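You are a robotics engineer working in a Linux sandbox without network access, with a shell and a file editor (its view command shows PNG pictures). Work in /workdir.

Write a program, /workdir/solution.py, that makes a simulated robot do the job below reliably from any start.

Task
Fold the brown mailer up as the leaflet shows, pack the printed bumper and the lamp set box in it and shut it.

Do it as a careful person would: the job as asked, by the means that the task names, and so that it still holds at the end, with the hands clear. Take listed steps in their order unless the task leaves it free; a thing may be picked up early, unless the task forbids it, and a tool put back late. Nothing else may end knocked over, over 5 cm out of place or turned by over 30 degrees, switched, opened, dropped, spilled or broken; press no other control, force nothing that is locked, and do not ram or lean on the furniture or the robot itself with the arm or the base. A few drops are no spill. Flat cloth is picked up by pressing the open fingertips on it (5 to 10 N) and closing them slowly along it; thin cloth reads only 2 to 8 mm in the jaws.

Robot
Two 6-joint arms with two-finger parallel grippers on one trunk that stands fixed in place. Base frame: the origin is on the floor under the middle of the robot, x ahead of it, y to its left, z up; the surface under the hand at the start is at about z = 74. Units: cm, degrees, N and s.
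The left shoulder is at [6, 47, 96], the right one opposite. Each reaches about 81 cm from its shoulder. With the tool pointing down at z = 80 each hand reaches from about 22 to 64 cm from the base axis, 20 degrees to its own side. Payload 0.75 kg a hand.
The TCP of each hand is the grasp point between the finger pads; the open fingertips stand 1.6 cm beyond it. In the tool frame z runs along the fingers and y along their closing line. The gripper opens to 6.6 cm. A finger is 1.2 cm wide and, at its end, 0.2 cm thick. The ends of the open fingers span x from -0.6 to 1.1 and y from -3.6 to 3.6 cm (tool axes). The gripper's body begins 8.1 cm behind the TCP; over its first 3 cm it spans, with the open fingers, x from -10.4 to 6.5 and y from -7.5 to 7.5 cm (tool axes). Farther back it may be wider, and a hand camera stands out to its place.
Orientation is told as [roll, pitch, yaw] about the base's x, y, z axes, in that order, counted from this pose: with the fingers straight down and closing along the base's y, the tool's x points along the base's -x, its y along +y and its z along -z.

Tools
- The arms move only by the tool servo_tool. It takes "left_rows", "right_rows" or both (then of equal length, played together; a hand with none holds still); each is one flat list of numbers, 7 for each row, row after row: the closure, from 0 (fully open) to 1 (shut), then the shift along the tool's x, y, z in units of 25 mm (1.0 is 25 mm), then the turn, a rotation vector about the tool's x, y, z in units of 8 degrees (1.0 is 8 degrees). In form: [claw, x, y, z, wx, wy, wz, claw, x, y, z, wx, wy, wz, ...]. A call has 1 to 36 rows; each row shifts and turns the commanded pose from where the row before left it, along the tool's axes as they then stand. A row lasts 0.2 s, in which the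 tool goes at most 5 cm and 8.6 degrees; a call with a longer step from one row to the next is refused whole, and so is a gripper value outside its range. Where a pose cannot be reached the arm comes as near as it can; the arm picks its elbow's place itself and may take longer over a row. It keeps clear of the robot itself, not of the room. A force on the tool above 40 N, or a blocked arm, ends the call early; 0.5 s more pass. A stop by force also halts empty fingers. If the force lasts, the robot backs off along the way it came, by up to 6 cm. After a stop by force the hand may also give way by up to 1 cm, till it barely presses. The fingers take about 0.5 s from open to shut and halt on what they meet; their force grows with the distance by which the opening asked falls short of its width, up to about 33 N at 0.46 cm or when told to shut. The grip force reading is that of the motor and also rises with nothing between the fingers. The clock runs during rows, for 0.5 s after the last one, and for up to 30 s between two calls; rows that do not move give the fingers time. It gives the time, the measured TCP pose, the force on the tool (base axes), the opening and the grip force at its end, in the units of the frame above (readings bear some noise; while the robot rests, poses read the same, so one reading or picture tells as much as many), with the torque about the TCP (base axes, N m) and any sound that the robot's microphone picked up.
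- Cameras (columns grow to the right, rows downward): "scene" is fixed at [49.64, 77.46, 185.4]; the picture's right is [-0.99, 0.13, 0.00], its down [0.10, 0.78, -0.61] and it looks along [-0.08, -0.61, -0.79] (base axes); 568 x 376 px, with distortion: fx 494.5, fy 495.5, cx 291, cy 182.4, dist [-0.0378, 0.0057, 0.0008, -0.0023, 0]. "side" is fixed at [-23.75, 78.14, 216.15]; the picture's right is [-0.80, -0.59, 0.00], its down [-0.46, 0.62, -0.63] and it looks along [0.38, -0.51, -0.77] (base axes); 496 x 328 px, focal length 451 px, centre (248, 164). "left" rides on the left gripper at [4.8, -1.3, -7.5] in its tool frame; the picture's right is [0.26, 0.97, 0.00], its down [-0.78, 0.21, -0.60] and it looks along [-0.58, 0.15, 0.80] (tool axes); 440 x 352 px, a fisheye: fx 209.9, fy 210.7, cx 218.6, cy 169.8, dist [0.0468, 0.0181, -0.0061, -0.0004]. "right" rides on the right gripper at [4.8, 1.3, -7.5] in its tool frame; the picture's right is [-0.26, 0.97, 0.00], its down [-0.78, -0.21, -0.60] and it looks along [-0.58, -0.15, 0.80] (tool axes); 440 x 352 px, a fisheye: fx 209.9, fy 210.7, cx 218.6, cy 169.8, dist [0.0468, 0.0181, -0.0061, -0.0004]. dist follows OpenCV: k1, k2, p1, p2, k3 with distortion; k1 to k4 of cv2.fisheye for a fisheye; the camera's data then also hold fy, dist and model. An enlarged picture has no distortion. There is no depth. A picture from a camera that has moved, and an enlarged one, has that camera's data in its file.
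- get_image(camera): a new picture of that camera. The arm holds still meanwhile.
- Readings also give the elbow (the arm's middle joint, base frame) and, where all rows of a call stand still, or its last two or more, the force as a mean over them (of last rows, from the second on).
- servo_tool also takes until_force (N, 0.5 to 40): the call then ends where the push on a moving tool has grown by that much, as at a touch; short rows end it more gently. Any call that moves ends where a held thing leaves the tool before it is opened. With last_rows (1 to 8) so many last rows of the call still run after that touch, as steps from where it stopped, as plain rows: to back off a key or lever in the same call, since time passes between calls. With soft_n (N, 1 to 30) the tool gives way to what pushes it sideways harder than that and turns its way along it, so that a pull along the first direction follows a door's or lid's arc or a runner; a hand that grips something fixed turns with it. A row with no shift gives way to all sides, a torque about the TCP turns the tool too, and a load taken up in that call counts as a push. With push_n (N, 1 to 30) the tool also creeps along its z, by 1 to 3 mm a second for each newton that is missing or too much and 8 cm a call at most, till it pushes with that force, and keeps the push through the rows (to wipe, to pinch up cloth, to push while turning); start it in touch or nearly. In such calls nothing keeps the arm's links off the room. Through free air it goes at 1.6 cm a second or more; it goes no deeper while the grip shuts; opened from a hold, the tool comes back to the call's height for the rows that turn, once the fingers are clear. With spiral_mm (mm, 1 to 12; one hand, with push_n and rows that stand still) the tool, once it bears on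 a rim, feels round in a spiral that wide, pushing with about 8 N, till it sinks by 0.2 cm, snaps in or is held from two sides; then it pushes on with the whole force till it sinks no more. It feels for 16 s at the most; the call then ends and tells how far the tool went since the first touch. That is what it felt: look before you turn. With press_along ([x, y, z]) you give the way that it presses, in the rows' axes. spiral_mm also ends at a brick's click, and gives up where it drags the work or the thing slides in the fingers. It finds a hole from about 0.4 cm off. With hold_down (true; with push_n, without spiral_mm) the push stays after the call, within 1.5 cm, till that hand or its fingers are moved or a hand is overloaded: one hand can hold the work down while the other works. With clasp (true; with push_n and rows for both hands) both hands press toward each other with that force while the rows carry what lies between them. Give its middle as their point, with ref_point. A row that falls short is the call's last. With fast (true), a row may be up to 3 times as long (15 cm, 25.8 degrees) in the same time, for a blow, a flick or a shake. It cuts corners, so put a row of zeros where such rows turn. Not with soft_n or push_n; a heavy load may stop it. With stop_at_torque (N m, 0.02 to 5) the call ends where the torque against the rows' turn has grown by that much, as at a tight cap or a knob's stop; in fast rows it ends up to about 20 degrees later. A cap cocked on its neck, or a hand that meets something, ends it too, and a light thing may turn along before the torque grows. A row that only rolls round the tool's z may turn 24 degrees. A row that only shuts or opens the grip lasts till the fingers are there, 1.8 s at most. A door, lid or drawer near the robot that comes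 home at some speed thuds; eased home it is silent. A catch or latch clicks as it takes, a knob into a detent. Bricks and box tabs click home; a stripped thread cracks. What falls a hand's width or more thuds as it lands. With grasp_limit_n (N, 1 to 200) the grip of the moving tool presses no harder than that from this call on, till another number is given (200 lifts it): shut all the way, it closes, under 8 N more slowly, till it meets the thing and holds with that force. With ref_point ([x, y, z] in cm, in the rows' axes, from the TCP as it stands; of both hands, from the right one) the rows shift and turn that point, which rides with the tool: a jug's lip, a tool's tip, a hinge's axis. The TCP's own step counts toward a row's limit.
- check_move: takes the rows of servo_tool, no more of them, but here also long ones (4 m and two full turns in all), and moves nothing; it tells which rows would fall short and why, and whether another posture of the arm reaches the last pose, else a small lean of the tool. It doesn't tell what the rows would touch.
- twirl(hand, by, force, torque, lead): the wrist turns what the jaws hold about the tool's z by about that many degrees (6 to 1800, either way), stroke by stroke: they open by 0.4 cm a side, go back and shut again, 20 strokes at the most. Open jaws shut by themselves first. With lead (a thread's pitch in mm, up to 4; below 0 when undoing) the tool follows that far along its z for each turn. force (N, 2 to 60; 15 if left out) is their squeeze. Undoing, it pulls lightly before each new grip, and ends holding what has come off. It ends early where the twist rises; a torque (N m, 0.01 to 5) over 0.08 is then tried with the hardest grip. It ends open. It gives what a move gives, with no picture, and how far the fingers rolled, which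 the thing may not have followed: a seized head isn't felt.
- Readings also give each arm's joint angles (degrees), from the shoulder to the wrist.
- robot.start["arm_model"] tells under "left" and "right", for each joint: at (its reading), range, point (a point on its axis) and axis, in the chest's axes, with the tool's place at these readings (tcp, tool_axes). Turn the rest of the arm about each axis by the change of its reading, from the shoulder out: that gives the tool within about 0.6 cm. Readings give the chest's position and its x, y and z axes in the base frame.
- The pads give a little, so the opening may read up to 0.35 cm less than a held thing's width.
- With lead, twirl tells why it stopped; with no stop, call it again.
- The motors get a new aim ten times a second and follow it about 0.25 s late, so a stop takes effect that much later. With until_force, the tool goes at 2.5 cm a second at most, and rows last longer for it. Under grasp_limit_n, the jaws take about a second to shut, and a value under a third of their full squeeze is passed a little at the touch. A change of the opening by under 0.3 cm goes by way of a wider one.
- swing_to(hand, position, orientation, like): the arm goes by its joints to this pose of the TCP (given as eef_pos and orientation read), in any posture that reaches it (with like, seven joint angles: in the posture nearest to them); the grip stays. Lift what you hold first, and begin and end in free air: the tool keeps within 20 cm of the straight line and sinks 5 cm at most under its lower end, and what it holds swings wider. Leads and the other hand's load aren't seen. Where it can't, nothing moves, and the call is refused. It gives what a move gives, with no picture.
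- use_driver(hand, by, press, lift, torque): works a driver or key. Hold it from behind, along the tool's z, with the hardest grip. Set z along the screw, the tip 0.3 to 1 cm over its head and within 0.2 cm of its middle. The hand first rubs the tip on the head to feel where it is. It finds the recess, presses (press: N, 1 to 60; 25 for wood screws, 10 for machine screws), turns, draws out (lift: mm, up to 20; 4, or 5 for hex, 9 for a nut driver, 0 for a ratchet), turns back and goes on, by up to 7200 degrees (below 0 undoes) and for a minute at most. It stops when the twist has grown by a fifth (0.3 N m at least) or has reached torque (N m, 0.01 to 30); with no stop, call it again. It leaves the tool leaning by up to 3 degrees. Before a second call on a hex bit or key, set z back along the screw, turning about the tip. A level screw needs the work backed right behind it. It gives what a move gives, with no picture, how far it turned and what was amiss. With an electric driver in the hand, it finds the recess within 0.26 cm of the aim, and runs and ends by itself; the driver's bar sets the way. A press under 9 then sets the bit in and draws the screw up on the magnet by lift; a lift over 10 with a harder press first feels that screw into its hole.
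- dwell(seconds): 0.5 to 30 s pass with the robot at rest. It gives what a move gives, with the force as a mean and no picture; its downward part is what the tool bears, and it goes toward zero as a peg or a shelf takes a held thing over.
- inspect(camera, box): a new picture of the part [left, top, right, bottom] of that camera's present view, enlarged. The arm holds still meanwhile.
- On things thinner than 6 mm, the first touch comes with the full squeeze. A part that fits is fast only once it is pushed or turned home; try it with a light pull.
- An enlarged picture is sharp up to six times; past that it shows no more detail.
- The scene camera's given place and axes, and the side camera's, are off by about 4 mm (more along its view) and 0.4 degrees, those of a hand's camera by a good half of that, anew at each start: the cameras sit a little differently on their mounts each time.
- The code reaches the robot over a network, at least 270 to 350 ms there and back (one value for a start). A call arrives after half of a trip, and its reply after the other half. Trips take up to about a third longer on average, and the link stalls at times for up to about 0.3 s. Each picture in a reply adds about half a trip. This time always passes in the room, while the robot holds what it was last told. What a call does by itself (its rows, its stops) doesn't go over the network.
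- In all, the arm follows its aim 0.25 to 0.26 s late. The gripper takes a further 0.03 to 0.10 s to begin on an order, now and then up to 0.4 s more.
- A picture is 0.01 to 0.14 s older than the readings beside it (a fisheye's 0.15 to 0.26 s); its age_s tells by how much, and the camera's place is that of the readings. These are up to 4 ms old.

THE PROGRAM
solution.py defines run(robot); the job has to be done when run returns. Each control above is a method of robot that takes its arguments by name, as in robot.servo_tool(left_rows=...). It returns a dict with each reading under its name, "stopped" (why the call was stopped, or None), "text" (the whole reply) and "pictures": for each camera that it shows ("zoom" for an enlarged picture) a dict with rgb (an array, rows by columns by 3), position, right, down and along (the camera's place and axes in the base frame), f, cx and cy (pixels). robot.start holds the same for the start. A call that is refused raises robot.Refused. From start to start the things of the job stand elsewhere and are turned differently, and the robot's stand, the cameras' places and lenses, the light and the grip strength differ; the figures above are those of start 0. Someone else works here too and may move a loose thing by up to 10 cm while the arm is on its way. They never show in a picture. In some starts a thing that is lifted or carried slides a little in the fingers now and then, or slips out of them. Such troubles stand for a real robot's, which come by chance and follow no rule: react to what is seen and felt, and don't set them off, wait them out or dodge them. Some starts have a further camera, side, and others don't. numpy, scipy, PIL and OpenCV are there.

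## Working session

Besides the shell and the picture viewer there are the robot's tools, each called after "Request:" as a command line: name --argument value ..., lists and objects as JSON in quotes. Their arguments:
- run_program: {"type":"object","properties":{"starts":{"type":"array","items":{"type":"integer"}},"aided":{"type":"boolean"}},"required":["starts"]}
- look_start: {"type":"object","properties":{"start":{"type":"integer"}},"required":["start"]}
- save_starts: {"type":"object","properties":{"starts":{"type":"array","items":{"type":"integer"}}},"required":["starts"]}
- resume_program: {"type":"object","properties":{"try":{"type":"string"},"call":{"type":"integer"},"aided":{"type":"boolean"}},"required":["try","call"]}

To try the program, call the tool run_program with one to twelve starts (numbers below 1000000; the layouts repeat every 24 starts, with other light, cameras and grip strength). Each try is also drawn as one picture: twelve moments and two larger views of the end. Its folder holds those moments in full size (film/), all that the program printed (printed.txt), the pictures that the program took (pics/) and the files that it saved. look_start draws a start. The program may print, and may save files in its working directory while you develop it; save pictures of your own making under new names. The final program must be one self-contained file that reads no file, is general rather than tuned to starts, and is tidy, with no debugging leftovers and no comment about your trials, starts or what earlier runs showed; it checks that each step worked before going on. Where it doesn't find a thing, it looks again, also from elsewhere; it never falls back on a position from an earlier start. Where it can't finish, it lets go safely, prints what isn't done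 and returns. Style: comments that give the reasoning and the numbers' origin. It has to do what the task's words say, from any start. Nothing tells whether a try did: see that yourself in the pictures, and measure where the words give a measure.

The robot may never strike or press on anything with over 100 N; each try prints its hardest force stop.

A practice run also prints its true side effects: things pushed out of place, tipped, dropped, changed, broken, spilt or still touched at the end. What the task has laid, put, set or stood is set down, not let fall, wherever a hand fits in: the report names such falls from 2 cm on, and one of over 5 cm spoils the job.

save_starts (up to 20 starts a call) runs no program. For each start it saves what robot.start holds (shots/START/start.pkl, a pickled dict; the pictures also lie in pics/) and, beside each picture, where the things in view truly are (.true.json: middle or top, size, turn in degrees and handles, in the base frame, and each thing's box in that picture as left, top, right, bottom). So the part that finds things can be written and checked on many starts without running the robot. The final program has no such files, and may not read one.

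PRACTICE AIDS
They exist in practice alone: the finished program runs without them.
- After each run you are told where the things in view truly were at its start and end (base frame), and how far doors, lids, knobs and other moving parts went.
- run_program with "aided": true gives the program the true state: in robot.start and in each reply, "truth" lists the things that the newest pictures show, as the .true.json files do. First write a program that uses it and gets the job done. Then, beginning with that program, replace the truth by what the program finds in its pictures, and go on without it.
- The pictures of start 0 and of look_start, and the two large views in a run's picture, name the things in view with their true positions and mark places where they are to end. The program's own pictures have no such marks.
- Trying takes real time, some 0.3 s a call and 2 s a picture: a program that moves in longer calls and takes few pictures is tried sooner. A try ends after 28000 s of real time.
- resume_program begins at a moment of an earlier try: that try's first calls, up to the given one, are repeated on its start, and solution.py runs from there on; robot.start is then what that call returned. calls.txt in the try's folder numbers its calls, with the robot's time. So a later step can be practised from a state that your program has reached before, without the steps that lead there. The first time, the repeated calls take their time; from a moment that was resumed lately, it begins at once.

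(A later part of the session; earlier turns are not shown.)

```bash
cd /workdir && cat dev/rolls.py dev/bot.py dev/r1.py dev/sab.py; cat mk.sh fin.sh mks.sh
```

```text
import re,sys,glob
for f in sorted(sum((glob.glob(f'runs/{r}_start*/log.txt') for r in sys.argv[1:]),[])):
    A={}; cur=None; out=[]
    for l in open(f):
        for k,v in re.findall(r' (F|B|[LR](?:o|t|i|fe|be))(-?\d+)(?= |$)',l.split('|box')[-1].split('!!')[0] if '|box' in l else l if 'STATE' in l else ''): A[k]=int(v)
        m=re.match(r'(\d+) (roll|side_wall):(\d+) \|(\w) (\S+) e(\S+)',l)
        if 'click' in l and cur is not None: cur.append('CLICK')
        if 'SKIP' in l and cur is not None and cur[-1]!='skip': cur.append('skip')
        if 'STOP' in l and cur is not None: cur.append('STOP')
        if 'STATE' in l and cur and len(cur)>1: out.append(' '.join(cur[:26])); cur=None
        if m:
            H=m[4].upper()
            if cur is None: cur=[f"{f[5:-8].replace('_start',':')} {H} F{A.get('F')} B{A.get('B')}"]
            t=f"{A.get(H+'o',0)}/{A.get(H+'t',0)}/{A.get(H+'i',0)}"
            if m[2]=='roll' and int(m[3])<=27 and (not cur[-1].endswith(t)): cur.append({'8':'p','13':'w','17':'c','18':'d'}.get(m[3],'_')+t)
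    if cur: out.append(' '.join(cur[:26]))
    for o in out: print(o[:260])
class Bot(Dev,Job):
    def lag(s,h):
        return np.array([0,1.5,.45]) if s.mock else super().lag(h)
    def width(s,h): return s.mw if s.mock else super().width(h)
    mw=.5; mi={BUMPER:([23,23,75],26),LAMP:([36.4,-25.1,75],-59)}
    def park(s,it,*a): super().park(it,*a); s.mi[it]=([52,23*SIDE[HAND_FOR[it]],75],90)
    def lift_edge(s,*a):
        r=super().lift_edge(*a); s.L('   edge dy',round(r,2)); return 0 if s.mock else r
    def match(s,h,picture):
        return (.8,50) if s.mock else super().match(h,picture)
    def look(s,h,picture):
        if s.mock:
            s.robot.r['truth'][0].update(centre=[*s.origin[:2],74.1],yaw=s.heading-90); s.take(s.robot.r); return True
        import pickle; pickle.dump((h,picture,{k:v for k,v in s.reply.items() if k not in('pictures','truth')},s.dump(),s.true),open(f'look{s.n:03d}{h[0]}.pkl','wb'))
        ok=super().look(h,picture); m,q,n,v=View.seen; f=lambda v,n=1:','.join(f'{x:.{n}f}' for x in v)
        s.L(f"{s.n} look {h[0]} {'ok' if ok else 'BAD'} q{q:.2f} n{n} m{f(m[:3])} r{f(np.degrees(m[3:]))}"+(f" |box {f(s.local(s.true[0])[:2])} {wrap(s.true[1]-s.heading):.1f}" if s.true else ''))
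        im=v.cam['rgb'][:,:,::-1].copy(); Ln=s.lines
        for p,c in zip(v.project(Ln[:,:3]),Ln[:,9]): cv2.circle(im,(int(p[0]*4+.5),int(p[1]*4+.5)),5,(255,0,0) if c else (0,0,255),-1,cv2.LINE_AA,2)
        cv2.imwrite(f'l{s.n:03d}{h[0]}.jpg',im)
        return ok
    gauge=None
    def dump(s): return {k:getattr(s,k) for k in('origin','heading','error','doubt','lying','standing','tray','goal','sent','slack','ang','place') if hasattr(s,k)}
    def load(s,blob):
        import pickle,base64
        for k,v in pickle.loads(base64.b64decode(blob)).items(): setattr(s,k,v)
        if s.mock:
            for h in SIDE: p,R=s.sent[h]; s.robot.r[h+'_eef_pos']=p-R@TIP; s.robot.r[h+'_orientation']=Rot.from_matrix(R@DOWN).as_euler('xyz',degrees=True)
        s.shown=dict(s.ang)
    def in_sight(s,v): r=super().in_sight(v); s.lines=placed(r,s.origin,s.heading); return r
    def save(s,name):
        import pickle; s.L('MARK',name,s.n); pickle.dump(s.dump(),open(name+'.pkl','wb'))
    def fake(s,**k):
        if s.mock: s.ang.update(k)
    def find_item(s,it):
        r=super().find_item(it); t=s.items.get(it)
        s.L(s.n,'found',it,np.round(r[0][:2],1),round(r[1]),t and (t['centre'],t['yaw'])); return r
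    def lift_item(s,it,*a):
        s.mw=SIZE[it][1]-.15; r=super().lift_item(it,*a); s.L(s.n,'lifted',it,r,s.width(HAND_FOR[it])); return r
    def withdraw(s,h): s.mw=.5; super().withdraw(h)
    def press(s,h,n): super().press(h,n); s.status('pressed',[h])
    def is_shut(s,h):
        r=super().is_shut(h); s.L(s.n,'is_shut',r); s.state(); return r or s.mock
    def packed(s,it):
        r=super().packed(it); s.L(s.n,'packed',it,r); s.where(); return r
    def refresh(s,*h,**k):
        r=super().refresh(*h,**k)
        if not r: s.L(s.n,'REFRESH FAILED')
        return r
    def wall(s,*e): super().wall(*e); s.state()
    def ear(s,h,e): super().ear(h,e); s.fake(**{h[0].upper()+NAME[e][0]+'e':100})
    def side_wall(s,h): s.state(); super().side_wall(h); s.state(); s.fake(**{h[0].upper()+k:90 for k in'oti'})
    def wing(s,h): super().wing(h); s.fake(**{h[0].upper()+'w':100})
    def tuck(s,h): super().tuck(h); s.fake(lid=-35,tuck=58); s.state()
    def close(s): s.fake(lid=0,tuck=0,Lw=0,Rw=0,B=0); super().close()
    def where(s):
        for n,t in s.items.items():
            if n in('printed bumper','lamp set box'): s.L('   ITEM',n,s.local(t['centre']).round(1),round(wrap(t['yaw']-s.heading)),t['tilt'])
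    def shot(s,h,pose=None):
        import pickle
        if pose is not None: s.go(h,[pose],20,80)
        if s.mock: return
        picture=s.call('get_image',camera=h)['pictures'][h]
        pickle.dump((h,picture,{k:v for k,v in s.reply.items() if k not in('pictures','truth')},s.dump(),s.true),open(f'look{s.n:03d}.pkl','wb'))
        cv2.imwrite(f's{s.n:03d}.jpg',picture['rgb'][:,:,::-1])
_reg=View.register
def reg_(v,*a):
    r=_reg(v,*a); View.seen=r[0],r[2],r[3],v; return r
View.register=reg_
_spot=View.spot
def spot_(v,it,c,reach):
    if type(BOT.robot).__name__=='M':
        if reach<10: return .9,BOT.origin,90.
        if reach<20: return .9,np.array(c),BOT.la
        c,a=BOT.mi[it]; BOT.la=a; return .9,np.array(c,float),a
    r=_spot(v,it,c,reach); t=BOT.items.get(it)
    BOT.L(BOT.n,'spot',it[:7],f'r{reach} {r[0]:.2f}',t and ((r[1]-t['centre'])[:2].round(1),round(wrap(2*(r[2]-t['yaw']))/2)))
    if reach<20: cv2.imwrite(f's{BOT.n:03d}.jpg',v.cam['rgb'][:,:,::-1])
    return r
View.spot=spot_
STAGES=['prepare','raise_walls','fold_ears','roll_sides','fold_lid','pack_both','close']
def stages(b,names):
    global BOT; BOT=b
    try:
        for n in names:
            if n=='raise_walls': b.fake(F=85,B=85) if 0 else 0
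            getattr(b,n)(); b.state(); b.save(n); b.L('   clock',b.reply['clock'])
        b.zoom('scene',(0,0,5),14); b.state(); b.where(); b.L('DONE')
    except Unfinished as e: b.L('UNFINISHED',e); b.state(); b.zoom('scene',(0,0,5),14); b.let_go()
def run(robot):
    stages(Bot(robot),STAGES)
# sabotage to exercise the retries; mode by layout heading
class Sab(Bot):
    def __init__(s,robot):
        super().__init__(robot); s.mode=MODES.get(round(wrap(s.true[1])),'') if not s.mock else 'tdsDTwW'; s.L('MODE',s.mode); s.cnt={}
    def go(s,hand,path,*a,**k):
        f=sys._getframe(1); name=f.f_code.co_name; line=f.f_lineno-f.f_code.co_firstlineno
        import linecache; src=SRC[f.f_lineno-1]
        def first(key,n=1):
            s.cnt[key]=s.cnt.get(key,0)+1
            if s.cnt[key]<=n: s.L('   SKIP',key); return True
        if 't' in s.mode and name=='side_wall' and hand=='right' and 'O(9 + y' in src and first('tilt',3): return True
        if 'T' in s.mode and name=='side_wall' and hand=='left' and 'O(9 + y' in src and first('tiltL',3): return True
        if 'd' in s.mode and name=='roll' and hand=='left' and ('outer(1.3, 0.75' in src and first('drag',3) or 'on_top(5.6)' in src and first('seat')): return True
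        if 'D' in s.mode and name=='roll' and hand=='right' and ('outer(1.3, 0.75' in src and first('dragR',3) or 'on_top(5.6)' in src and first('seatR')): return True
        if 's' in s.mode and name=='shut' and '[cap(lid, tuck)]' in src and first('curl',6): return True
        if name=='roll' and 'for p in wipe' in src or name=='<genexpr>' and 'for p in wipe' in src:
            if ('w' if hand=='right' else 'W') in s.mode:
                s.cnt['w'+hand]=n=s.cnt.get('w'+hand,0)+1
                if n<=8:
                    s.L('   SKIP wipe'); path=[[P(-1.4,y,z,-7,o,-180,g,1) for y,z,g,o in((7.6,6.8,2.8,14),(6.2,6.4,4.2,14),(5.8,5.4,4.2,14),(6.2,4.6,3.6,12),(6.8,4.0,3.1,10),(7,3.2,2.9,5),(7,2.4,2.8,2),(7,1.8,2.7,0))][n-1]]*2
        return super().go(hand,path,*a,**k)
def run(robot):
    stages(Sab(robot),STAGES)
cat src/a_core.py src/b_see.py src/c_fold.py src/d_shut.py src/e_job.py dev/devlib.py dev/bot.py "$@" > solution.py
cat src/a_core.py src/b_see.py src/c_fold.py src/d_shut.py src/e_job.py > solution.py
# mks.sh "{heading:mode}"
sh mk.sh dev/sab.py
python3 - "$1" <<'P'
import sys
s=open('solution.py').read()
open('solution.py','w').write(s+'\nMODES=%s\nSRC=%r\n'%(sys.argv[1],[l if any(k in l for k in('O(9 + y','outer(1.3','on_top(5.6','cap(lid, tuck)','for p in wipe')) else '' for l in s.split('\n')]))
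P
```

```bash
cd /workdir && grep -n "side_wall\|roll:" runs/071_start0/log.txt | awk -F: '$1>0' | sed -n '1,400p' | grep "|l" | head -70 | cut -c1-220
```

```text
324:303 side_wall:7 |l -2.7,20.0,14.2 e0.1,0.0,0.2 F1,1,-9 w6.40 |box -0.2,-0.2 0
333:311 side_wall:9 |l -2.5,15.5,3.6 e0.3,-0.0,0.2 F13,-10,0 w0.19 |box -0.1,-0.1 0 Li67 Lo5
334:312 side_wall:21 |l -2.6,8.6,9.4 e0.2,0.0,0.4 F-13,16,6 w0.20 |box -0.1,-0.0 0 Lfe89 Li8 Lo89 Lt-3
335:313 side_wall:26 |l -0.9,10.5,5.5 e0.1,0.2,-0.1 F-12,12,3 w3.41 |box -0.0,0.0 0 Li32 Lo59 Lt2
336:314 side_wall:27 |l -0.8,8.8,6.0 e0.1,0.2,-0.1 F-12,13,2 w2.94 |box -0.0,0.0 0 Lo76
337:315 side_wall:28 |l -0.7,10.2,5.7 e0.2,0.1,-0.1 F13,-13,-1 w0.21 |box -0.0,0.0 0 Li4
338:316 side_wall:33 |l -0.8,11.0,5.6 e0.1,-0.1,0.3 F-12,13,4 w0.22 |box -0.0,0.1 0 Li8 Lo69 Lt15 Ri98 Rt81
339:317 side_wall:33 |l -0.7,12.1,5.0 e0.2,-0.0,0.2 F-11,14,4 w0.22 |box -0.0,0.1 0 Li9 Lo56 Lt36
340:318 side_wall:33 |l -0.7,12.8,4.3 e0.2,-0.1,0.3 F-13,14,4 w0.24 |box -0.0,0.1 0 Lo46 Lt56
341:320 side_wall:35 |l -0.6,12.5,3.9 e0.3,0.2,-0.0 F12,-15,-6 w3.00 |box -0.0,0.1 0 Li23 Lo42 Lt29
342:321 side_wall:36 |l -2.6,20.5,12.3 e0.2,-0.1,0.1 F11,-6,-4 w3.38 |box -0.0,0.1 0
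343:322 roll:8 |l -1.4,10.3,6.4 e-0.1,0.1,-0.2 F-13,11,4 w3.16 |box 0.1,0.1 0 Li36 Lo80 Lt41
344:323 roll:15 |l -1.4,9.2,6.3 e-0.1,0.3,-0.1 F-11,12,2 w2.85 |box 0.1,0.1 0 Lo88
345:324 roll:15 |l -1.4,8.5,5.7 e-0.0,0.2,0.0 F1,-2,10 w2.45 |box 0.1,0.1 0 Li45 Lo90 Lt58
346:325 roll:15 |l -1.3,8.2,5.7 e0.1,0.3,0.1 F-13,15,8 w1.58 |box 0.1,0.1 -1 Lfe92 Li53
347:326 roll:15 |l -1.3,8.2,5.6 e0.1,0.3,0.6 F-16,19,14 w1.51 |box 0.1,0.1 -1 Lbe102 Lfe106 Li55 Lt63
348:327 roll:15 |l -1.3,8.1,4.2 e0.2,0.4,-0.1 F-8,12,6 w1.92 |box 0.1,0.1 -1 Lbe91 Lfe93 Li82 Lt68 Ri96 Rt83
349:328 roll:15 |l -1.3,7.9,3.2 e0.1,0.3,-0.1 F-11,13,5 w2.65 |box 0.1,0.1 -1 Li80 Lo88
350:329 roll:15 |l -1.5,7.8,2.3 e-0.1,0.2,-0.1 F-12,13,5 w2.72 |box 0.1,0.1 -1 Lfe91 Li85 Lt70
351:330 roll:15 |l -1.6,7.7,1.6 e-0.2,0.2,-0.2 F-10,13,4 w2.90 |box 0.1,0.1 -1 Li87
352:331 roll:19 |l -1.5,8.0,1.3 e-0.1,0.4,-0.5 F14,-16,-8 w2.53 |box 0.2,0.1 -1 Li91 Lt72
353:332 roll:19 |l -1.5,8.2,1.4 e-0.1,0.3,-0.5 F13,-15,-7 w2.01 |box 0.2,0.1 -1 Li98 Lo89 Lt71
354:333 roll:19 |l -1.5,8.2,1.3 e-0.1,0.1,-0.5 F13,-16,-7 w1.64 |box 0.2,0.1 -1 Li101
355:334 roll:19 |l -1.6,8.7,1.3 e-0.2,0.4,-0.5 F4,-6,-8 w1.24 |box 0.2,0.1 -1 Li111 Lt69
356:335 roll:19 |l -1.6,8.6,1.4 e-0.2,0.1,-0.4 F13,-18,-2 w0.86 |box 0.2,0.2 -1
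357:336 roll:20 |l -1.5,8.7,1.4 e-0.1,0.1,0.7 F-14,17,14 w0.93 |box 0.2,0.2 -1 Li108 Lo90 Lt72 Ri94 Rt85
358:337 roll:23 |l -1.4,8.7,0.9 e-0.0,0.2,0.2 F-9,10,8 w1.28 |box 0.2,0.2 -1 Lt71
359:338 roll:19 |l -1.6,8.5,1.5 e-0.2,0.2,-0.3 F12,-15,-1 w1.29 |box 0.2,0.2 -1 Lt66
360:339 roll:19 |l -1.6,8.6,1.5 e-0.2,0.1,-0.3 F12,-16,-1 w0.87 |box 0.2,0.2 -1 Li113
361:340 roll:20 |l -1.5,8.7,1.5 e-0.1,0.2,0.8 F-17,19,17 w0.96 |box 0.3,0.2 -1 Lt68
362:341 roll:23 |l -1.4,8.7,0.9 e0.0,0.2,0.2 F-10,10,7 w1.29 |box 0.3,0.2 -1 Li111
363:342 roll:19 |l -1.7,8.5,1.2 e-0.3,0.3,-0.7 F13,-16,-8 w1.29 |box 0.3,0.2 -1 Lt65
364:343 roll:19 |l -1.7,8.7,1.2 e-0.3,0.2,-0.6 F14,-18,-4 w0.86 |box 0.3,0.2 -1 Li114
365:344 roll:20 |l -1.5,8.7,1.2 e-0.1,0.2,0.5 F-17,21,14 w0.97 |box 0.3,0.2 -2 Li111 Lt69 Ri93 Rt86
366:345 roll:23 |l -1.3,8.7,0.7 e0.1,0.2,0.1 F-2,3,7 w1.28 |box 0.4,0.2 -2 Lt67
367:346 roll:24 |l -1.4,8.8,0.7 e-0.0,0.3,-0.5 F15,-17,-8 w3.00 |box 0.3,0.2 -1 Li108 Lt62
368:347 roll:25 |l -1.5,8.9,7.0 e-0.1,0.4,-0.5 F9,-12,-6 w0.00 |box 0.3,0.2 -1 Lbe88 Lfe89 Li67 Lo52 Lt40
369:348 roll:28 |l -0.1,8.3,7.5 e-0.1,-0.2,0.2 F13,-15,-5 w0.00 |box 0.4,0.2 -1
370:349 roll:29 |l -0.0,8.3,6.0 e-0.0,-0.2,0.4 F0,-2,9 w0.00 |box 0.4,0.2 -1 Li78 Lo48 Lt44
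371:350 roll:30 |l -1.3,15.7,9.2 e0.1,-0.3,0.2 F13,-11,-4 w3.02 |box 0.4,0.2 -1 Li67 Lt39
372:351 roll:34 |l -1.7,7.4,6.1 e-0.2,0.2,0.1 F-11,12,2 w3.62 |box 0.4,0.2 -1 Lbe100 Lfe94 Lo90
373:352 roll:15 |l -1.4,7.9,6.0 e0.0,0.3,-0.0 F13,-10,-7 w2.27 |box 0.5,0.1 -2 Lfe104
374:353 roll:15 |l -1.4,8.2,6.0 e0.1,0.2,0.1 F14,-11,-7 w1.28 |box 0.6,0.1 -2
375:354 roll:15 |l -1.3,8.3,6.0 e0.2,0.3,0.6 F0,2,12 w1.10 |box 0.6,0.1 -2 Li72 Lt43
376:355 roll:15 |l -1.3,8.1,6.0 e0.1,0.2,1.0 F-15,20,13 w1.57 |box 0.6,0.1 -2 Lbe102 Lfe106 Li67 Lt41
377:356 roll:15 |l -1.2,7.8,5.9 e0.2,0.1,1.7 F-19,23,20 w2.08 |box 0.6,0.1 -2 Lbe105 Lfe114
378:357 roll:25 |l -1.5,8.3,7.5 e-0.1,-0.2,0.0 F-11,15,0 w0.03 |box 0.6,0.1 -2 Lbe100 Lfe100 Lo52 Lt39
379:358 roll:28 |l 0.1,8.5,7.3 e0.1,-0.0,0.0 F13,-14,-5 w0.03 |box 0.6,0.1 -2
380:359 roll:29 |l 0.1,8.4,6.0 e0.1,-0.1,0.4 F3,-3,9 w0.03 |box 0.6,0.1 -2 Lbe103 Li77 Lo49 Lt44
381:360 roll:30 |l -1.2,16.0,9.2 e0.2,-0.0,0.2 F12,-10,-4 w3.01 |box 0.6,0.1 -2 B86 Li67 Lt39
382:361 roll:34 |l -1.4,7.3,6.0 e0.0,0.1,0.0 F-12,13,1 w3.64 |box 0.6,0.1 -2 Lbe100 Lo91
383:362 roll:15 |l -1.1,7.9,6.1 e0.3,0.2,0.1 F13,-11,-6 w2.25 |box 0.7,0.0 -3 Lfe106
384:363 roll:15 |l -1.1,8.2,6.0 e0.3,0.2,0.2 F14,-11,-6 w1.26 |box 0.7,0.0 -3 Lfe103
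385:364 roll:15 |l -1.1,8.3,6.0 e0.3,0.3,0.6 F4,-1,12 w1.04 |box 0.7,0.0 -3 Lfe105 Li75 Lt45
386:365 roll:15 |l -1.1,8.1,6.0 e0.3,0.2,1.0 F-12,15,10 w1.58 |box 0.7,0.0 -3 Li67 Lt41
387:366 roll:15 |l -1.1,7.8,5.9 e0.4,0.1,1.7 F-15,20,18 w1.98 |box 0.7,0.0 -3 Lbe103 Lfe112
388:367 roll:25 |l -1.6,8.6,7.7 e-0.2,0.1,0.2 F-9,11,2 w0.00 |box 0.7,0.0 -3 Lbe100 Lfe100 Lo52 Lt39
389:368 roll:28 |l 0.1,8.4,7.1 e0.1,-0.1,-0.2 F13,-14,-4 w0.00 |box 0.7,0.0 -3
390:369 roll:29 |l 0.2,8.3,6.0 e0.2,-0.2,0.4 F-2,-0,11 w0.00 |box 0.7,0.0 -3 Lbe104 Li77 Lo50 Lt44
391:370 roll:30 |l -0.9,16.1,9.3 e0.5,0.1,0.3 F13,-9,-4 w3.02 |box 0.7,0.0 -3 Li67 Lt39 Ri92 Rt88
392:371 roll:34 |l -1.4,7.3,5.7 e0.1,0.1,-0.2 F-12,13,2 w3.64 |box 0.7,0.0 -3 Lbe100 Lo91
393:372 roll:15 |l -1.2,7.9,5.7 e0.2,0.2,-0.4 F14,-12,-7 w2.19 |box 0.8,-0.1 -3 Lfe108
396:375 roll:15 |l -1.4,8.4,5.7 e0.0,0.4,-0.2 F1,3,-9 w1.09 |box 0.8,-0.1 -3 Lbe91 Lfe92 Li96 Lt46
397:375 roll:15 |l -1.4,8.4,5.7 e0.0,0.4,-0.2 F1,3,-9 w1.09 |box 0.8,-0.1 -3
398:375 roll:15 |l -1.4,8.4,5.7 e0.0,0.4,-0.2 F1,3,-9 w1.09 |box 0.8,-0.1 -3
400:377 roll:15 |l -1.4,8.4,5.3 e-0.0,0.4,-0.1 F-2,5,9 w1.10 |box 0.8,-0.1 -3 Lbe94 Lfe95 Li111 Lt47
401:377 roll:15 |l -1.4,8.4,5.3 e-0.0,0.4,-0.1 F-2,5,9 w1.10 |box 0.8,-0.1 -3
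402:378 roll:15 |l -1.4,8.2,5.0 e0.0,0.3,0.0 F-14,16,8 w1.55 |box 0.8,-0.1 -3 Li94 Lt50
403:379 roll:15 |l -1.3,8.1,4.2 e0.2,0.4,-0.1 F-10,16,7 w1.80 |box 0.9,-0.1 -3 Lfe97 Li99 Lt53
404:380 roll:15 |l -1.2,7.9,3.3 e0.2,0.3,0.0 F-10,14,6 w2.48 |box 0.9,-0.1 -3 Lbe90 Lfe92 Li96 Lo89 Lt55
```

```bash
cd /workdir && for r in 068 069 070; do python3 dev/rolls.py $r; done | cut -c1-170
```

```text
068:1 R F86 B86 p79/49/33 w89/49/33 w91/68/39 w89/80/50 w89/94/53 w89/96/59 w89/96/61 STOP _89/97/64 STOP _89/80/86 _89/78/92 _89/71/104 _89/71/110 CLICK c89/80/101 _90/8
068:1 L F89 B85 p80/48/27 w88/48/27 w91/66/33 w91/81/38 w88/96/44 w88/96/55 w88/96/57 w88/96/60 STOP _88/96/60 _88/91/72 _88/86/80 STOP _88/70/109 _90/72/109 CLICK c90/80
068:11 R F86 B88 p80/44/41 w89/44/41 w91/58/51 w91/66/58 w88/84/63 w88/89/65 w88/92/65 w88/95/62 STOP _88/95/65 STOP _88/81/87 _88/78/92 STOP _90/70/108 CLICK c90/80/100 
068:11 L F90 B87 p78/44/35 w87/44/35 w90/57/44 w90/69/52 STOP w90/86/54 w90/93/54 w90/96/54 w90/98/56 STOP _90/98/58 _89/95/67 _89/90/72 _89/85/81 _89/81/87 STOP c90/71/1
068:15 R F87 B87 p80/44/31 w88/44/31 w91/65/39 w91/74/46 w88/86/56 w88/98/55 w88/98/57 w88/98/58 _88/98/63 _88/90/74 STOP _90/80/99 CLICK _90/80/99 _90/89/91
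068:15 L F89 B86 p83/42/40 w90/46/40 w90/58/53 w90/65/60 w90/86/66 w90/92/63 w90/96/58 w89/96/58 STOP _89/86/75 STOP _89/86/81 _89/77/93 STOP _89/70/108 _89/73/108 CLICK 
068:17 R F86 B87 p81/50/28 w91/52/28 w91/71/37 w89/79/46 w89/97/49 w89/97/59 STOP _89/97/63 _89/93/70 _89/82/86 STOP STOP _89/70/108 _89/73/108 CLICK c89/80/100 _89/88/91
068:17 L F90 B86 p85/38/26 w91/45/29 w91/62/39 w91/75/47 w88/96/47 w90/98/53 w90/98/55 _90/98/60 _90/89/75 _90/79/89 STOP _90/70/108 _90/72/108 CLICK c90/80/101
068:19 R F87 B89 STOP p87/8/35 w91/15/35 w91/54/35 w91/84/13 STOP w91/81/17 _66/54/35 _61/58/41 _58/69/48 _52/45/33 _80/61/46 w74/57/40 w80/62/33 w87/76/33 _61/53/38 _57/
068:2 R F87 B87 p79/41/26 w86/43/26 w91/58/32 w91/75/38 w89/90/44 w89/98/51 w89/98/56 _89/98/60 STOP _89/81/85 _89/79/91 STOP CLICK _90/80/99 _90/82/97
068:2 L F90 B86 p86/38/24 w91/52/24 w91/69/39 w91/81/48 w89/96/48 w89/96/57 w89/98/57 w89/98/58 _89/88/74 STOP STOP _90/83/83 STOP _90/71/104 STOP _90/71/109 _90/73/107 C
068:20 R F88 B86 p84/44/17 w91/54/17 w91/78/20 w91/86/29 w89/96/42 w89/96/56 w89/97/58 _89/85/79 _89/78/91 _89/78/92 STOP _89/71/106 _89/71/109 CLICK c89/80/101 _89/85/94
068:20 L F90 B86 p88/48/26 w90/55/30 w90/68/39 w90/83/47 STOP w88/96/50 w88/96/56 _88/97/59 _88/97/63 _88/88/76 _88/74/98 _90/70/110 CLICK c90/81/100 _90/90/89
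068:3 R F87 B87 p82/53/33 w91/55/33 w91/73/45 w88/78/54 STOP w88/84/61 w88/90/56 w88/92/61 w90/92/58 STOP _90/88/72 _90/88/78 _90/82/86 STOP _90/71/106 _90/71/109 CLICK c
068:3 L F90 B86 p82/44/27 w90/46/27 w90/65/38 w90/73/45 STOP w88/96/47 w90/96/47 w90/96/49 w90/96/53 STOP _90/98/59 _89/96/65 _89/93/69 _89/84/82 _89/73/107 CLICK c90/80/
068:4 R F86 B86 p79/44/34 w88/44/34 w91/60/43 w88/68/56 STOP w88/89/56 w88/92/56 w88/97/56 _88/97/60 _88/92/71 _88/87/78 STOP _90/71/105 _90/73/107 CLICK c90/80/101 _90/8
068:4 L F90 B86 p83/42/28 w90/46/28 w90/60/40 STOP w90/71/49 STOP w90/91/49 w90/98/49 w90/98/52 w90/98/55 STOP _90/95/62 _89/94/68 _89/84/82 STOP _89/70/108 _89/73/108 CL
068:9 R F87 B88 p78/48/37 w89/48/37 w91/65/47 w91/71/59 w88/86/64 w88/91/62 w88/94/62 w88/98/60 STOP _88/98/63 _88/86/79 _88/77/94 STOP _90/70/108 CLICK c90/80/100 _90/85
068:9 L F90 B86 p87/49/25 w91/57/25 w91/72/39 STOP w91/82/48 w91/95/48 w91/99/52 w91/99/53 w91/99/56 STOP _91/92/66 _89/88/77 _89/79/90 _89/72/102 _89/70/110 CLICK c90/80
069:0 R F87 B88 p73/45/40 w82/48/40 w86/58/50 w86/70/56 w86/66/87 w88/66/90 w88/66/93 c88/68/100 c89/68/104 c89/68/106 c89/68/112 _89/65/114 c89/62/116 c89/62/118 _89/62/
069:11 R F86 B88 p80/43/39 w89/44/39 w91/61/46 w91/61/51 STOP w87/82/61 w90/91/55 w90/94/57 w90/96/57 c89/96/64 c89/89/75 c89/74/98 c89/69/111 CLICK d90/81/99 _90/81/97
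069:11 L F89 B87 p82/45/33 w90/45/33 w90/60/41 w90/68/47 STOP w90/92/50 w90/98/48 w90/98/51 w90/98/53 STOP c90/98/59 c90/98/63 c90/91/72 c90/84/83 c90/71/109 CLICK d90/82
069:18 R F87 B87 p76/51/30 w85/51/30 w90/63/37 w90/76/42 w88/94/45 w88/97/51 w88/97/56 w88/97/59 c88/97/63 c88/90/74 c88/80/89 STOP CLICK c88/80/99 d90/80/99
069:18 L F89 B86 p84/43/33 w90/47/33 w90/63/45 w90/70/54 w90/93/54 w89/96/54 w89/96/56 STOP c89/96/63 c89/88/76 c89/77/93 STOP CLICK c90/80/99 d90/82/99 _90/82/97
069:19 R F87 B88 p71/52/42 w81/56/43 w85/66/52 w87/66/70 STOP w87/80/74 w87/83/71 w87/84/71 c89/86/75 STOP c89/76/91 STOP c89/70/105 c90/69/111 d90/76/104 _90/78/102 CLIC
069:19 L F89 B88 p82/47/37 w90/47/37 w90/65/46 w90/72/53 w90/93/53 w90/98/53 w89/98/53 w90/98/57 STOP c90/92/69 STOP c90/81/85 c90/81/90 STOP CLICK c90/81/99 c90/82/99 _9
069:21 R F87 B86 p79/49/39 w87/49/39 w91/68/45 w89/72/54 w89/93/57 w89/96/57 w89/96/60 STOP c90/90/70 c89/90/74 c89/85/80 STOP c89/70/107 c89/70/109 skip _89/76/103 c89/7
069:21 L F90 B85 skip p91/3/27 w91/12/27 w91/80/27 w86/78/47 w88/91/56 w88/94/61 c88/94/66 c88/89/76 c88/76/94 STOP c88/79/100 CLICK c88/79/100 d90/81/100 _90/81/98 _90/8
069:22 R F88 B86 skip p91/5/20 w91/17/20 w91/73/20 w91/82/31 w89/94/42 w89/98/54 w89/98/56 w89/98/58 STOP c89/98/62 c89/91/73 c89/82/86 c89/72/102 c89/71/109 CLICK d89/80
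069:22 L F90 B86 p79/46/35 w88/48/35 w90/62/42 w88/74/50 STOP w90/92/50 w90/98/50 w90/98/54 w90/98/56 STOP c90/94/64 c90/91/72 c90/87/78 c90/76/95 c90/71/109 skip _90/77/
069:5 R F86 B87 p82/37/24 w90/37/24 w90/57/33 w90/69/39 w89/89/47 w89/97/50 w89/97/54 w89/97/57 c89/97/63 c89/92/71 c89/80/89 STOP c89/70/108 c89/72/108 CLICK d90/80/100
069:5 L F89 B86 p86/39/20 w91/48/20 w91/71/27 w91/87/30 w91/96/41 w89/96/55 w89/96/58 c89/86/75 STOP c89/82/82 STOP STOP c89/77/94 STOP c89/70/108 c89/75/105 CLICK d89/80
069:6 R F87 B87 skip p91/3/24 w91/10/24 w92/62/24 w92/84/11 STOP w92/82/14 _72/54/25 _66/62/32 _66/74/39 w88/72/38 w88/77/42 w88/79/47 w89/97/49 w89/97/54 w89/97/55 w89/9
069:6 L F90 B86 p85/48/28 w91/56/28 w91/69/42 w89/76/48 STOP w89/85/60 w90/94/56 w89/94/51 w89/96/51 c89/96/58 c89/92/70 c89/86/80 STOP c89/70/109 c89/75/105 skip _89/78/
069:7 R F86 B87 p80/47/23 w89/50/23 w91/73/29 w91/82/38 w88/97/47 w88/97/57 w88/97/61 c88/97/64 STOP c88/71/104 STOP c88/71/109 c90/71/109 skip _90/76/103 c90/78/103 skip
069:7 L F89 B86 skip p91/7/23 w91/17/23 w91/72/30 w89/84/38 w89/95/54 w89/95/53 w89/97/59 w89/98/59 STOP c89/98/62 c89/82/85 STOP c89/70/105 c89/70/109 CLICK d89/80/101 _
069:8 R F89 B84 p84/44/27 w91/49/27 w91/66/37 w91/79/42 STOP w89/92/55 w89/92/52 w90/94/57 w90/94/60 STOP c90/92/66 c89/92/72 c89/86/80 c89/72/101 c89/74/106 CLICK d90/81
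069:8 L F89 B84 p88/51/30 w91/59/33 w91/72/41 w91/81/48 w91/91/70 w91/91/63 w89/91/63 STOP c89/85/75 c89/84/83 STOP c89/70/108 c89/71/108 d90/78/103 c90/78/101 c90/79/101
070:0 R F87 B88 p76/41/37 _84/41/37 _87/53/46 _91/53/55 _91/56/57 _91/85/57 _89/96/55 _89/97/55 _89/97/57 _89/97/63 _89/95/67 _89/80/88 STOP _89/70/108 _89/72/108 CLICK _
070:0 L F90 B86 p82/38/35 _91/41/35 _91/59/47 STOP _91/69/55 STOP _91/79/53 _91/87/56 _91/90/56 _89/94/56 _89/96/58 _89/97/63 _89/91/72 _89/81/87 STOP _89/79/100 CLICK _8
070:11 R F86 B88 p75/50/36 _84/52/36 _87/64/45 _91/64/56 _91/70/56 _91/90/56 _89/94/59 _89/94/61 _89/94/66 _89/87/78 STOP _89/71/104 _89/71/107 _89/71/109 CLICK _90/80/10
070:11 L F90 B87 p81/47/40 _90/47/38 _90/58/47 _90/66/57 _90/71/57 _90/82/57 _88/91/57 _90/97/57 _90/94/65 STOP _90/98/61 _89/91/72 _89/85/81 _89/72/102 _89/70/110 CLICK 
070:19 R F87 B89 p78/53/35 _87/53/35 _91/73/40 _91/80/46 _91/87/54 _91/98/54 _89/98/59 _89/98/61 _89/97/64 STOP _89/80/87 STOP _89/70/106 _89/70/109 CLICK _90/80/101
070:19 L F90 B88 p82/47/31 _90/49/31 _90/71/40 _90/77/45 _90/85/45 _90/97/49 _90/99/53 _89/99/56 _89/99/59 STOP _89/99/63 STOP _89/81/85 STOP _89/73/100 _89/73/103 _89/69
070:30 R F87 B86 p77/42/32 skip _86/45/34 skip _90/54/42 skip _90/70/46 skip _86/75/52 skip _86/83/59 _89/95/56 _89/95/60 _89/95/66 STOP _89/79/88 STOP _89/76/95 _89/71/1
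070:30 L F90 B85 p88/41/29 _91/51/33 _91/66/43 _91/75/48 _91/75/47 _91/91/57 _91/94/63 STOP _91/94/65 _89/90/74 _89/83/85 STOP _89/70/109 _89/78/102 CLICK _90/80/100
070:32 R F87 B87 p85/53/21 _91/60/21 _91/82/28 _91/86/34 _91/90/34 _91/97/45 _91/97/59 _89/97/57 _89/97/59 _89/97/64 STOP _89/81/86 STOP _89/75/96 STOP _89/80/99 CLICK _8
070:32 L F90 B86 p88/46/25 skip _91/57/31 skip _91/64/40 skip _91/76/44 skip _89/86/50 skip STOP _89/96/50 _90/96/52 _90/96/57 STOP _90/93/66 _89/89/76 STOP _89/71/104 _8
070:33 R F87 B84 p83/44/28 skip _91/46/28 skip _91/58/39 skip _91/73/40 skip _87/80/47 skip _88/91/47 _90/91/56 _90/93/63 _90/95/61 _89/86/76 _89/88/76 _89/80/88 STOP _89
070:33 L F89 B84 p84/48/23 skip _90/52/23 skip _90/67/36 skip _90/82/36 skip _87/84/47 skip _88/93/51 _90/93/58 _90/93/62 _90/93/67 _90/88/76 STOP _90/70/108 CLICK _90/80
070:38 R F88 B87 p77/47/33 skip _86/47/33 skip _90/56/40 skip _90/71/44 skip _85/78/50 skip _88/92/56 _88/97/54 _88/97/57 _88/93/67 STOP _88/81/86 STOP _88/74/98 _88/72/1
070:38 L F90 B86 p84/51/27 _90/57/27 _90/73/38 STOP _90/86/44 _90/90/44 _90/95/55 _89/95/55 _89/97/55 _89/97/58 _89/97/64 _89/90/74 _89/78/91 STOP _89/80/99 CLICK _89/82/
070:40 R F87 B88 p74/52/38 _83/54/38 _88/67/45 _91/67/57 STOP _91/84/59 _89/87/55 _90/91/55 _89/91/57 _89/97/57 _89/91/66 STOP _89/91/71 _89/86/79 _89/82/86 _89/76/95 CLI
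070:40 L F89 B86 p83/48/31 _90/50/31 _90/64/39 _90/75/48 STOP _90/80/44 _90/86/56 _90/93/60 _90/96/57 _89/96/57 STOP _89/96/62 _89/92/71 _89/86/80 _89/72/102 _89/74/107 C
070:45 R F86 B86 p87/42/27 skip _91/52/30 skip _91/60/42 skip _91/74/44 skip _86/79/54 skip _88/95/50 _90/95/56 _90/98/58 _89/98/63 STOP _91/83/82 _91/75/97 STOP _91/79/1
070:45 L F90 B85 p91/34/16 skip _91/49/24 skip _91/61/31 skip _91/78/31 skip _91/86/34 skip _91/95/43 _91/97/57 STOP _91/91/68 _89/89/76 STOP _90/76/92 STOP CLICK _90/80/
070:46 R F87 B87 p82/43/27 _90/43/27 _90/68/35 STOP _90/79/32 _90/92/32 _88/94/53 _88/96/53 _88/97/56 _88/97/58 _88/97/62 _88/94/69 STOP _88/75/97 STOP _88/70/108 _88/73/
070:46 L F89 B86 p82/48/28 skip _90/48/28 skip _90/60/35 skip _90/72/40 skip _88/82/43 skip _88/95/45 _90/97/51 _90/97/53 _90/97/58 STOP _89/97/63 _89/90/74 _89/79/90 STO
```

```bash
cd /workdir && grep -n "STATE" runs/071_start0/log.txt | cut -c1-200; echo; grep "side_wall:3[35]\|roll:" runs/071_start0/log.txt | grep "|r" | head -22 | cut -c1-200; echo;  grep "side_wall:3[35]\|roll:" runs/070_start0/log.txt | grep "|l" | head -22 | cut -c1-200; echo;  grep "side_wall:3[35]\|roll:" runs/070_start11/log.txt | grep "|l" | head -22 | cut -c1-200
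```

```text
93:   STATE  (array([38.7,  1.2, 74.2]), -1.0, 0)
142:   STATE F83 Lfe5 Rbe1 Rfe-1 Rw1 (array([39.3,  3.2, 74.2]), 1.0, 0)
182:   STATE B86 F82 Lbe-23 Lfe4 Rbe-12 Rfe-1 Ro-2 Rw1 (array([37. ,  2.5, 74.2]), 1.0, 1)
183:   STATE B86 F82 Lbe-23 Lfe4 Rbe-12 Rfe-1 Ro-2 Rw1 (array([37. ,  2.5, 74.2]), 1.0, 1)
240:   STATE B85 F87 Lbe100 Lfe91 Lw1 Rbe100 Rfe100 Rw1 (array([41.5, -1.5, 74.2]), 1.0, 0)
247:   STATE B87 F87 Lbe100 Lfe90 Rbe100 Rfe100 Rw2 lid2 (array([41.6, -1.6, 74.2]), 1.0, 0)
308:   STATE B86 F86 Lbe100 Lfe83 Rbe90 Rfe90 Ri99 Ro90 Rt80 Rw1 lid1 (array([41.8, -1.9, 74.2]), 1.0, 0)
320:   STATE B86 F90 Lbe100 Lfe82 Rbe89 Rfe89 Ri99 Ro90 Rt80 Rw1 (array([40.7,  0.7, 74.1]), -1.0, 0)
429:   STATE B85 F86 Lbe91 Lfe91 Li68 Lo90 Lt39 Rbe89 Rfe89 Ri91 Ro89 Rt88 Rw1 (array([41.8,  1.1, 74.1]), -4.0, 0)

262 side_wall:33 |r -0.9,-10.8,5.6 e-0.0,0.2,0.3 F-13,-13,7 w0.21 |box -0.2,0.2 1 Ri9 Ro67 Rt16
263 side_wall:33 |r -0.9,-12.0,4.8 e0.0,0.1,0.1 F-13,-14,6 w0.22 |box -0.2,0.2 1 Ro53 Rt40
264 side_wall:33 |r -0.9,-12.8,4.2 e0.0,0.2,0.1 F-12,-15,4 w0.25 |box -0.2,0.2 1 Ro43 Rt59
266 side_wall:35 |r -0.9,-12.4,3.6 e-0.1,-0.1,-0.3 F13,16,-7 w3.03 |box -0.2,0.1 1 Ri24 Ro40 Rt31
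268 roll:8 |r -1.3,-10.3,6.8 e0.0,-0.2,0.2 F-11,-11,2 w3.16 |box -0.2,0.1 1 Lfe86 Ri30 Ro76 Rt41
269 roll:15 |r -1.3,-8.9,6.6 e0.0,0.0,0.1 F-10,-11,4 w2.79 |box -0.2,0.1 1 Ri33 Ro84 Rt45
270 roll:15 |r -1.4,-8.3,6.1 e-0.0,0.1,0.4 F3,3,9 w2.40 |box -0.2,0.1 1 Ri40 Ro86 Rt55
271 roll:15 |r -1.4,-7.8,6.1 e0.1,0.1,0.6 F-9,-11,6 w1.60 |box -0.2,0.1 1 Ri42 Ro91 Rt52
272 roll:15 |r -1.3,-7.8,5.9 e0.1,0.1,0.9 F-13,-13,10 w1.62 |box -0.2,0.1 1 Ri44 Rt61
273 roll:15 |r -1.3,-7.8,4.7 e0.1,-0.1,0.4 F-9,-11,7 w1.86 |box -0.2,0.2 1 Rbe91 Rfe91 Ri57 Rt86
274 roll:15 |r -1.3,-7.5,3.6 e0.1,0.0,0.3 F-2,-2,7 w2.41 |box -0.2,0.2 1 Rbe89 Rfe89 Ro89 Rt90
275 roll:15 |r -1.4,-7.5,2.6 e-0.0,0.1,0.2 F-10,-12,4 w2.74 |box -0.2,0.2 1 Rt97
276 roll:15 |r -1.4,-7.4,2.0 e-0.0,0.0,0.2 F-10,-13,4 w2.88 |box -0.2,0.1 1
277 roll:19 |r -1.5,-7.5,1.8 e-0.1,0.1,-0.0 F13,17,-8 w2.53 |box -0.2,0.1 1 Ri63
278 roll:19 |r -1.6,-7.7,1.9 e-0.2,0.2,0.0 F13,17,-2 w2.06 |box -0.2,0.1 1 Ri74 Rt90
280 roll:19 |r -1.5,-8.0,1.8 e-0.1,0.1,0.0 F3,4,5 w1.64 |box -0.1,0.1 1 Lfe84 Ri98 Rt74
280 roll:19 |r -1.5,-8.0,1.8 e-0.1,0.1,0.0 F3,4,5 w1.64 |box -0.1,0.1 1
282 roll:19 |r -1.4,-8.2,1.9 e-0.0,0.1,0.1 F-14,-12,3 w1.17 |box -0.1,0.1 1 Ri101 Rt78
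282 roll:19 |r -1.4,-8.2,1.9 e-0.0,0.1,0.1 F-14,-12,3 w1.17 |box -0.1,0.1 1
283 roll:19 |r -1.4,-8.2,1.9 e0.0,0.3,0.1 F12,15,0 w0.91 |box -0.1,0.1 1
284 roll:20 |r -1.3,-8.3,1.7 e0.1,0.3,1.1 F-15,-18,17 w0.93 |box -0.1,0.1 1 Ro90 Rt80
285 roll:24 |r -1.6,-8.5,0.7 e-0.2,-0.0,-0.5 F14,16,-7 w3.02 |box -0.1,0.1 1 Ri99

293 side_wall:33 |l -0.7,10.9,5.5 e0.2,-0.2,0.2 F-11,11,5 w0.22 |box -0.0,-0.0 -0 t1 Li7 Lo69 Lt15
294 side_wall:33 |l -0.7,11.9,5.0 e0.2,-0.2,0.3 F-11,13,5 w0.22 |box -0.0,-0.0 -0 t1 Li9 Lo59 Lt34
295 side_wall:33 |l -0.7,12.9,4.4 e0.2,-0.1,0.3 F-13,17,9 w0.26 |box -0.0,-0.0 -0 t1 Li14 Lo47 Lt52
297 side_wall:35 |l -0.7,12.5,3.6 e0.2,0.2,-0.4 F12,-16,-6 w2.97 |box -0.0,0.1 -0 t1 Li25 Lo43 Lt28
299 roll:8 |l -1.4,10.4,6.5 e-0.0,0.2,-0.1 F-11,12,3 w3.22 |box -0.0,0.1 -0 Li35 Lo82 Lt38
300 roll:15 |l -1.4,9.0,6.3 e-0.0,0.1,-0.2 F-12,13,4 w2.80 |box -0.0,0.1 -0 Lo91 Lt41
301 roll:15 |l -1.3,8.4,5.6 e0.1,0.0,-0.0 F2,-3,9 w2.39 |box 0.1,0.1 -0 Li47 Lt59
303 roll:15 |l -1.2,8.2,5.5 e0.3,0.3,0.0 F10,2,-4 w1.44 |box 0.2,-0.0 -1 Lfe102 Li55 Lt69
303 roll:15 |l -1.2,8.2,5.5 e0.3,0.3,0.0 F10,2,-4 w1.44 |box 0.2,-0.0 -1
305 roll:15 |l -1.2,8.3,5.3 e0.2,0.4,0.3 F-9,12,3 w1.55 |box 0.2,-0.0 -1 Lbe90 Lfe91 Li53 Lt79
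305 roll:15 |l -1.2,8.3,5.3 e0.2,0.4,0.3 F-9,12,3 w1.55 |box 0.2,-0.0 -1
306 roll:15 |l -1.2,8.1,4.7 e0.2,0.4,0.4 F-1,4,10 w1.68 |box 0.2,-0.0 -1 Lbe94 Lfe95 Li56 Lt87
307 roll:15 |l -1.3,7.9,3.8 e0.1,0.3,0.5 F-10,13,4 w2.26 |box 0.2,-0.0 -1 Lt90
308 roll:15 |l -1.4,7.8,2.8 e0.0,0.2,0.3 F-11,14,4 w2.70 |box 0.2,-0.0 -1 Lbe90 Lfe91 Lo89 Lt94
309 roll:15 |l -1.4,7.7,2.1 e0.0,0.2,0.3 F-10,13,5 w2.91 |box 0.2,-0.0 -1 Li58 Lt96 !! HH 2.1 rail/cam@0/2
310 roll:19 |l -1.5,7.9,1.8 e-0.1,0.3,-0.1 F13,-17,-7 w2.53 |box 0.2,-0.0 -1 Li63 Lt97
311 roll:19 |l -1.5,8.0,1.8 e-0.1,0.1,-0.0 F11,-17,-1 w2.11 |box 0.2,0.1 -1 Li72 Lt91
312 roll:19 |l -1.5,8.2,1.8 e-0.1,0.1,0.0 F6,-8,-2 w1.73 |box 0.3,0.1 -1 Li87 Lt81
314 roll:19 |l -1.5,8.5,1.8 e-0.1,0.2,-0.0 F-11,16,5 w1.21 |box 0.3,0.1 -1 Li100 Lt79
314 roll:19 |l -1.5,8.5,1.8 e-0.1,0.2,-0.0 F-11,16,5 w1.21 |box 0.3,0.1 -1
315 roll:19 |l -1.4,8.6,1.7 e-0.0,0.1,-0.1 F10,-12,-1 w0.93 |box 0.3,0.1 -1 Lt81
316 roll:20 |l -1.3,8.7,1.6 e0.0,0.1,0.9 F-19,24,18 w0.92 |box 0.3,0.1 -1 Lo90

296 side_wall:33 |l -0.7,10.9,5.6 e0.2,-0.1,0.3 F-12,14,7 w0.25 |box 0.2,0.6 -0 Li8 Lo71 Lt14
297 side_wall:33 |l -0.7,12.0,5.1 e0.2,-0.1,0.4 F-12,14,8 w0.25 |box 0.2,0.6 -0 Lo60 Lt36
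298 side_wall:33 |l -0.7,13.0,4.4 e0.2,0.1,0.3 F-12,17,8 w0.23 |box 0.2,0.6 -0 Lo46 Lt59
300 side_wall:35 |l -0.8,12.5,3.6 e0.1,0.2,-0.4 F13,-17,-6 w2.98 |box 0.2,0.6 -0 Li25 Lo41 Lt32
302 roll:8 |l -1.4,10.3,6.4 e-0.0,0.1,-0.2 F-11,13,4 w3.20 |box 0.2,0.6 -0 Li40 Lo81 Lt47
303 roll:15 |l -1.4,9.0,6.3 e-0.0,0.1,-0.2 F-11,13,4 w2.77 |box 0.3,0.6 -0 Li38 Lo90
304 roll:15 |l -1.3,8.3,5.7 e0.0,0.0,0.1 F3,-3,9 w2.39 |box 0.3,0.6 -0 Li47 Lt58
305 roll:15 |l -1.3,8.3,5.5 e0.1,0.4,-0.1 F-14,18,8 w1.69 |box 0.3,0.6 -0 Lfe101 Li57 Lt66
306 roll:15 |l -1.2,8.3,5.4 e0.2,0.4,0.4 F-17,21,13 w1.66 |box 0.3,0.6 -0 Lbe104 Lfe104 Lt71
307 roll:15 |l -1.2,8.1,4.4 e0.3,0.4,0.2 F-9,18,11 w2.19 |box 0.3,0.6 -0 Lbe97 Lfe98 Lt82
308 roll:15 |l -1.2,8.0,3.3 e0.2,0.4,0.0 F-8,11,5 w2.63 |box 0.3,0.6 -0 Lbe90 Lfe91 Lo88 Lt91
309 roll:15 |l -1.4,7.8,2.4 e-0.0,0.2,-0.1 F-9,12,4 w2.69 |box 0.4,0.6 -0 Lo90 Lt97
310 roll:15 |l -1.3,7.9,1.7 e0.1,0.5,-0.1 F-13,20,7 w2.42 |box 0.4,0.6 -0 Li65 Lt94
312 roll:19 |l -1.4,7.9,1.7 e0.0,0.2,-0.2 F13,-14,1 w2.56 |box 0.4,0.5 -1 Li61 Lt98
312 roll:19 |l -1.4,7.9,1.7 e0.0,0.2,-0.2 F13,-14,1 w2.56 |box 0.4,0.5 -1
313 roll:19 |l -1.4,8.1,1.7 e-0.0,0.2,-0.2 F13,-16,-1 w2.17 |box 0.4,0.6 -1 Lfe89 Li72 Lo89 Lt91
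314 roll:19 |l -1.4,8.2,1.7 e0.0,0.1,-0.2 F12,-14,-2 w1.93 |box 0.4,0.6 -1 Li81 Lt85
315 roll:19 |l -1.4,8.5,1.7 e0.0,0.2,-0.1 F7,-9,-2 w1.35 |box 0.4,0.6 -1 Li102 Lt72
316 roll:19 |l -1.4,8.7,1.7 e0.0,0.2,-0.1 F11,-14,-1 w0.82 |box 0.4,0.6 -1 Li110 Lt70
317 roll:20 |l -1.2,8.8,1.5 e0.2,0.2,0.8 F-13,18,16 w0.98 |box 0.5,0.6 -1 Li100 Lo90 Lt80
318 roll:24 |l -1.5,8.7,0.9 e-0.1,0.2,-0.3 F13,-18,-7 w2.97 |box 0.5,0.6 -1
319 roll:25 |l -1.5,8.7,7.2 e-0.1,0.2,-0.3 F7,-10,-7 w0.01 |box 0.5,0.6 -1
```

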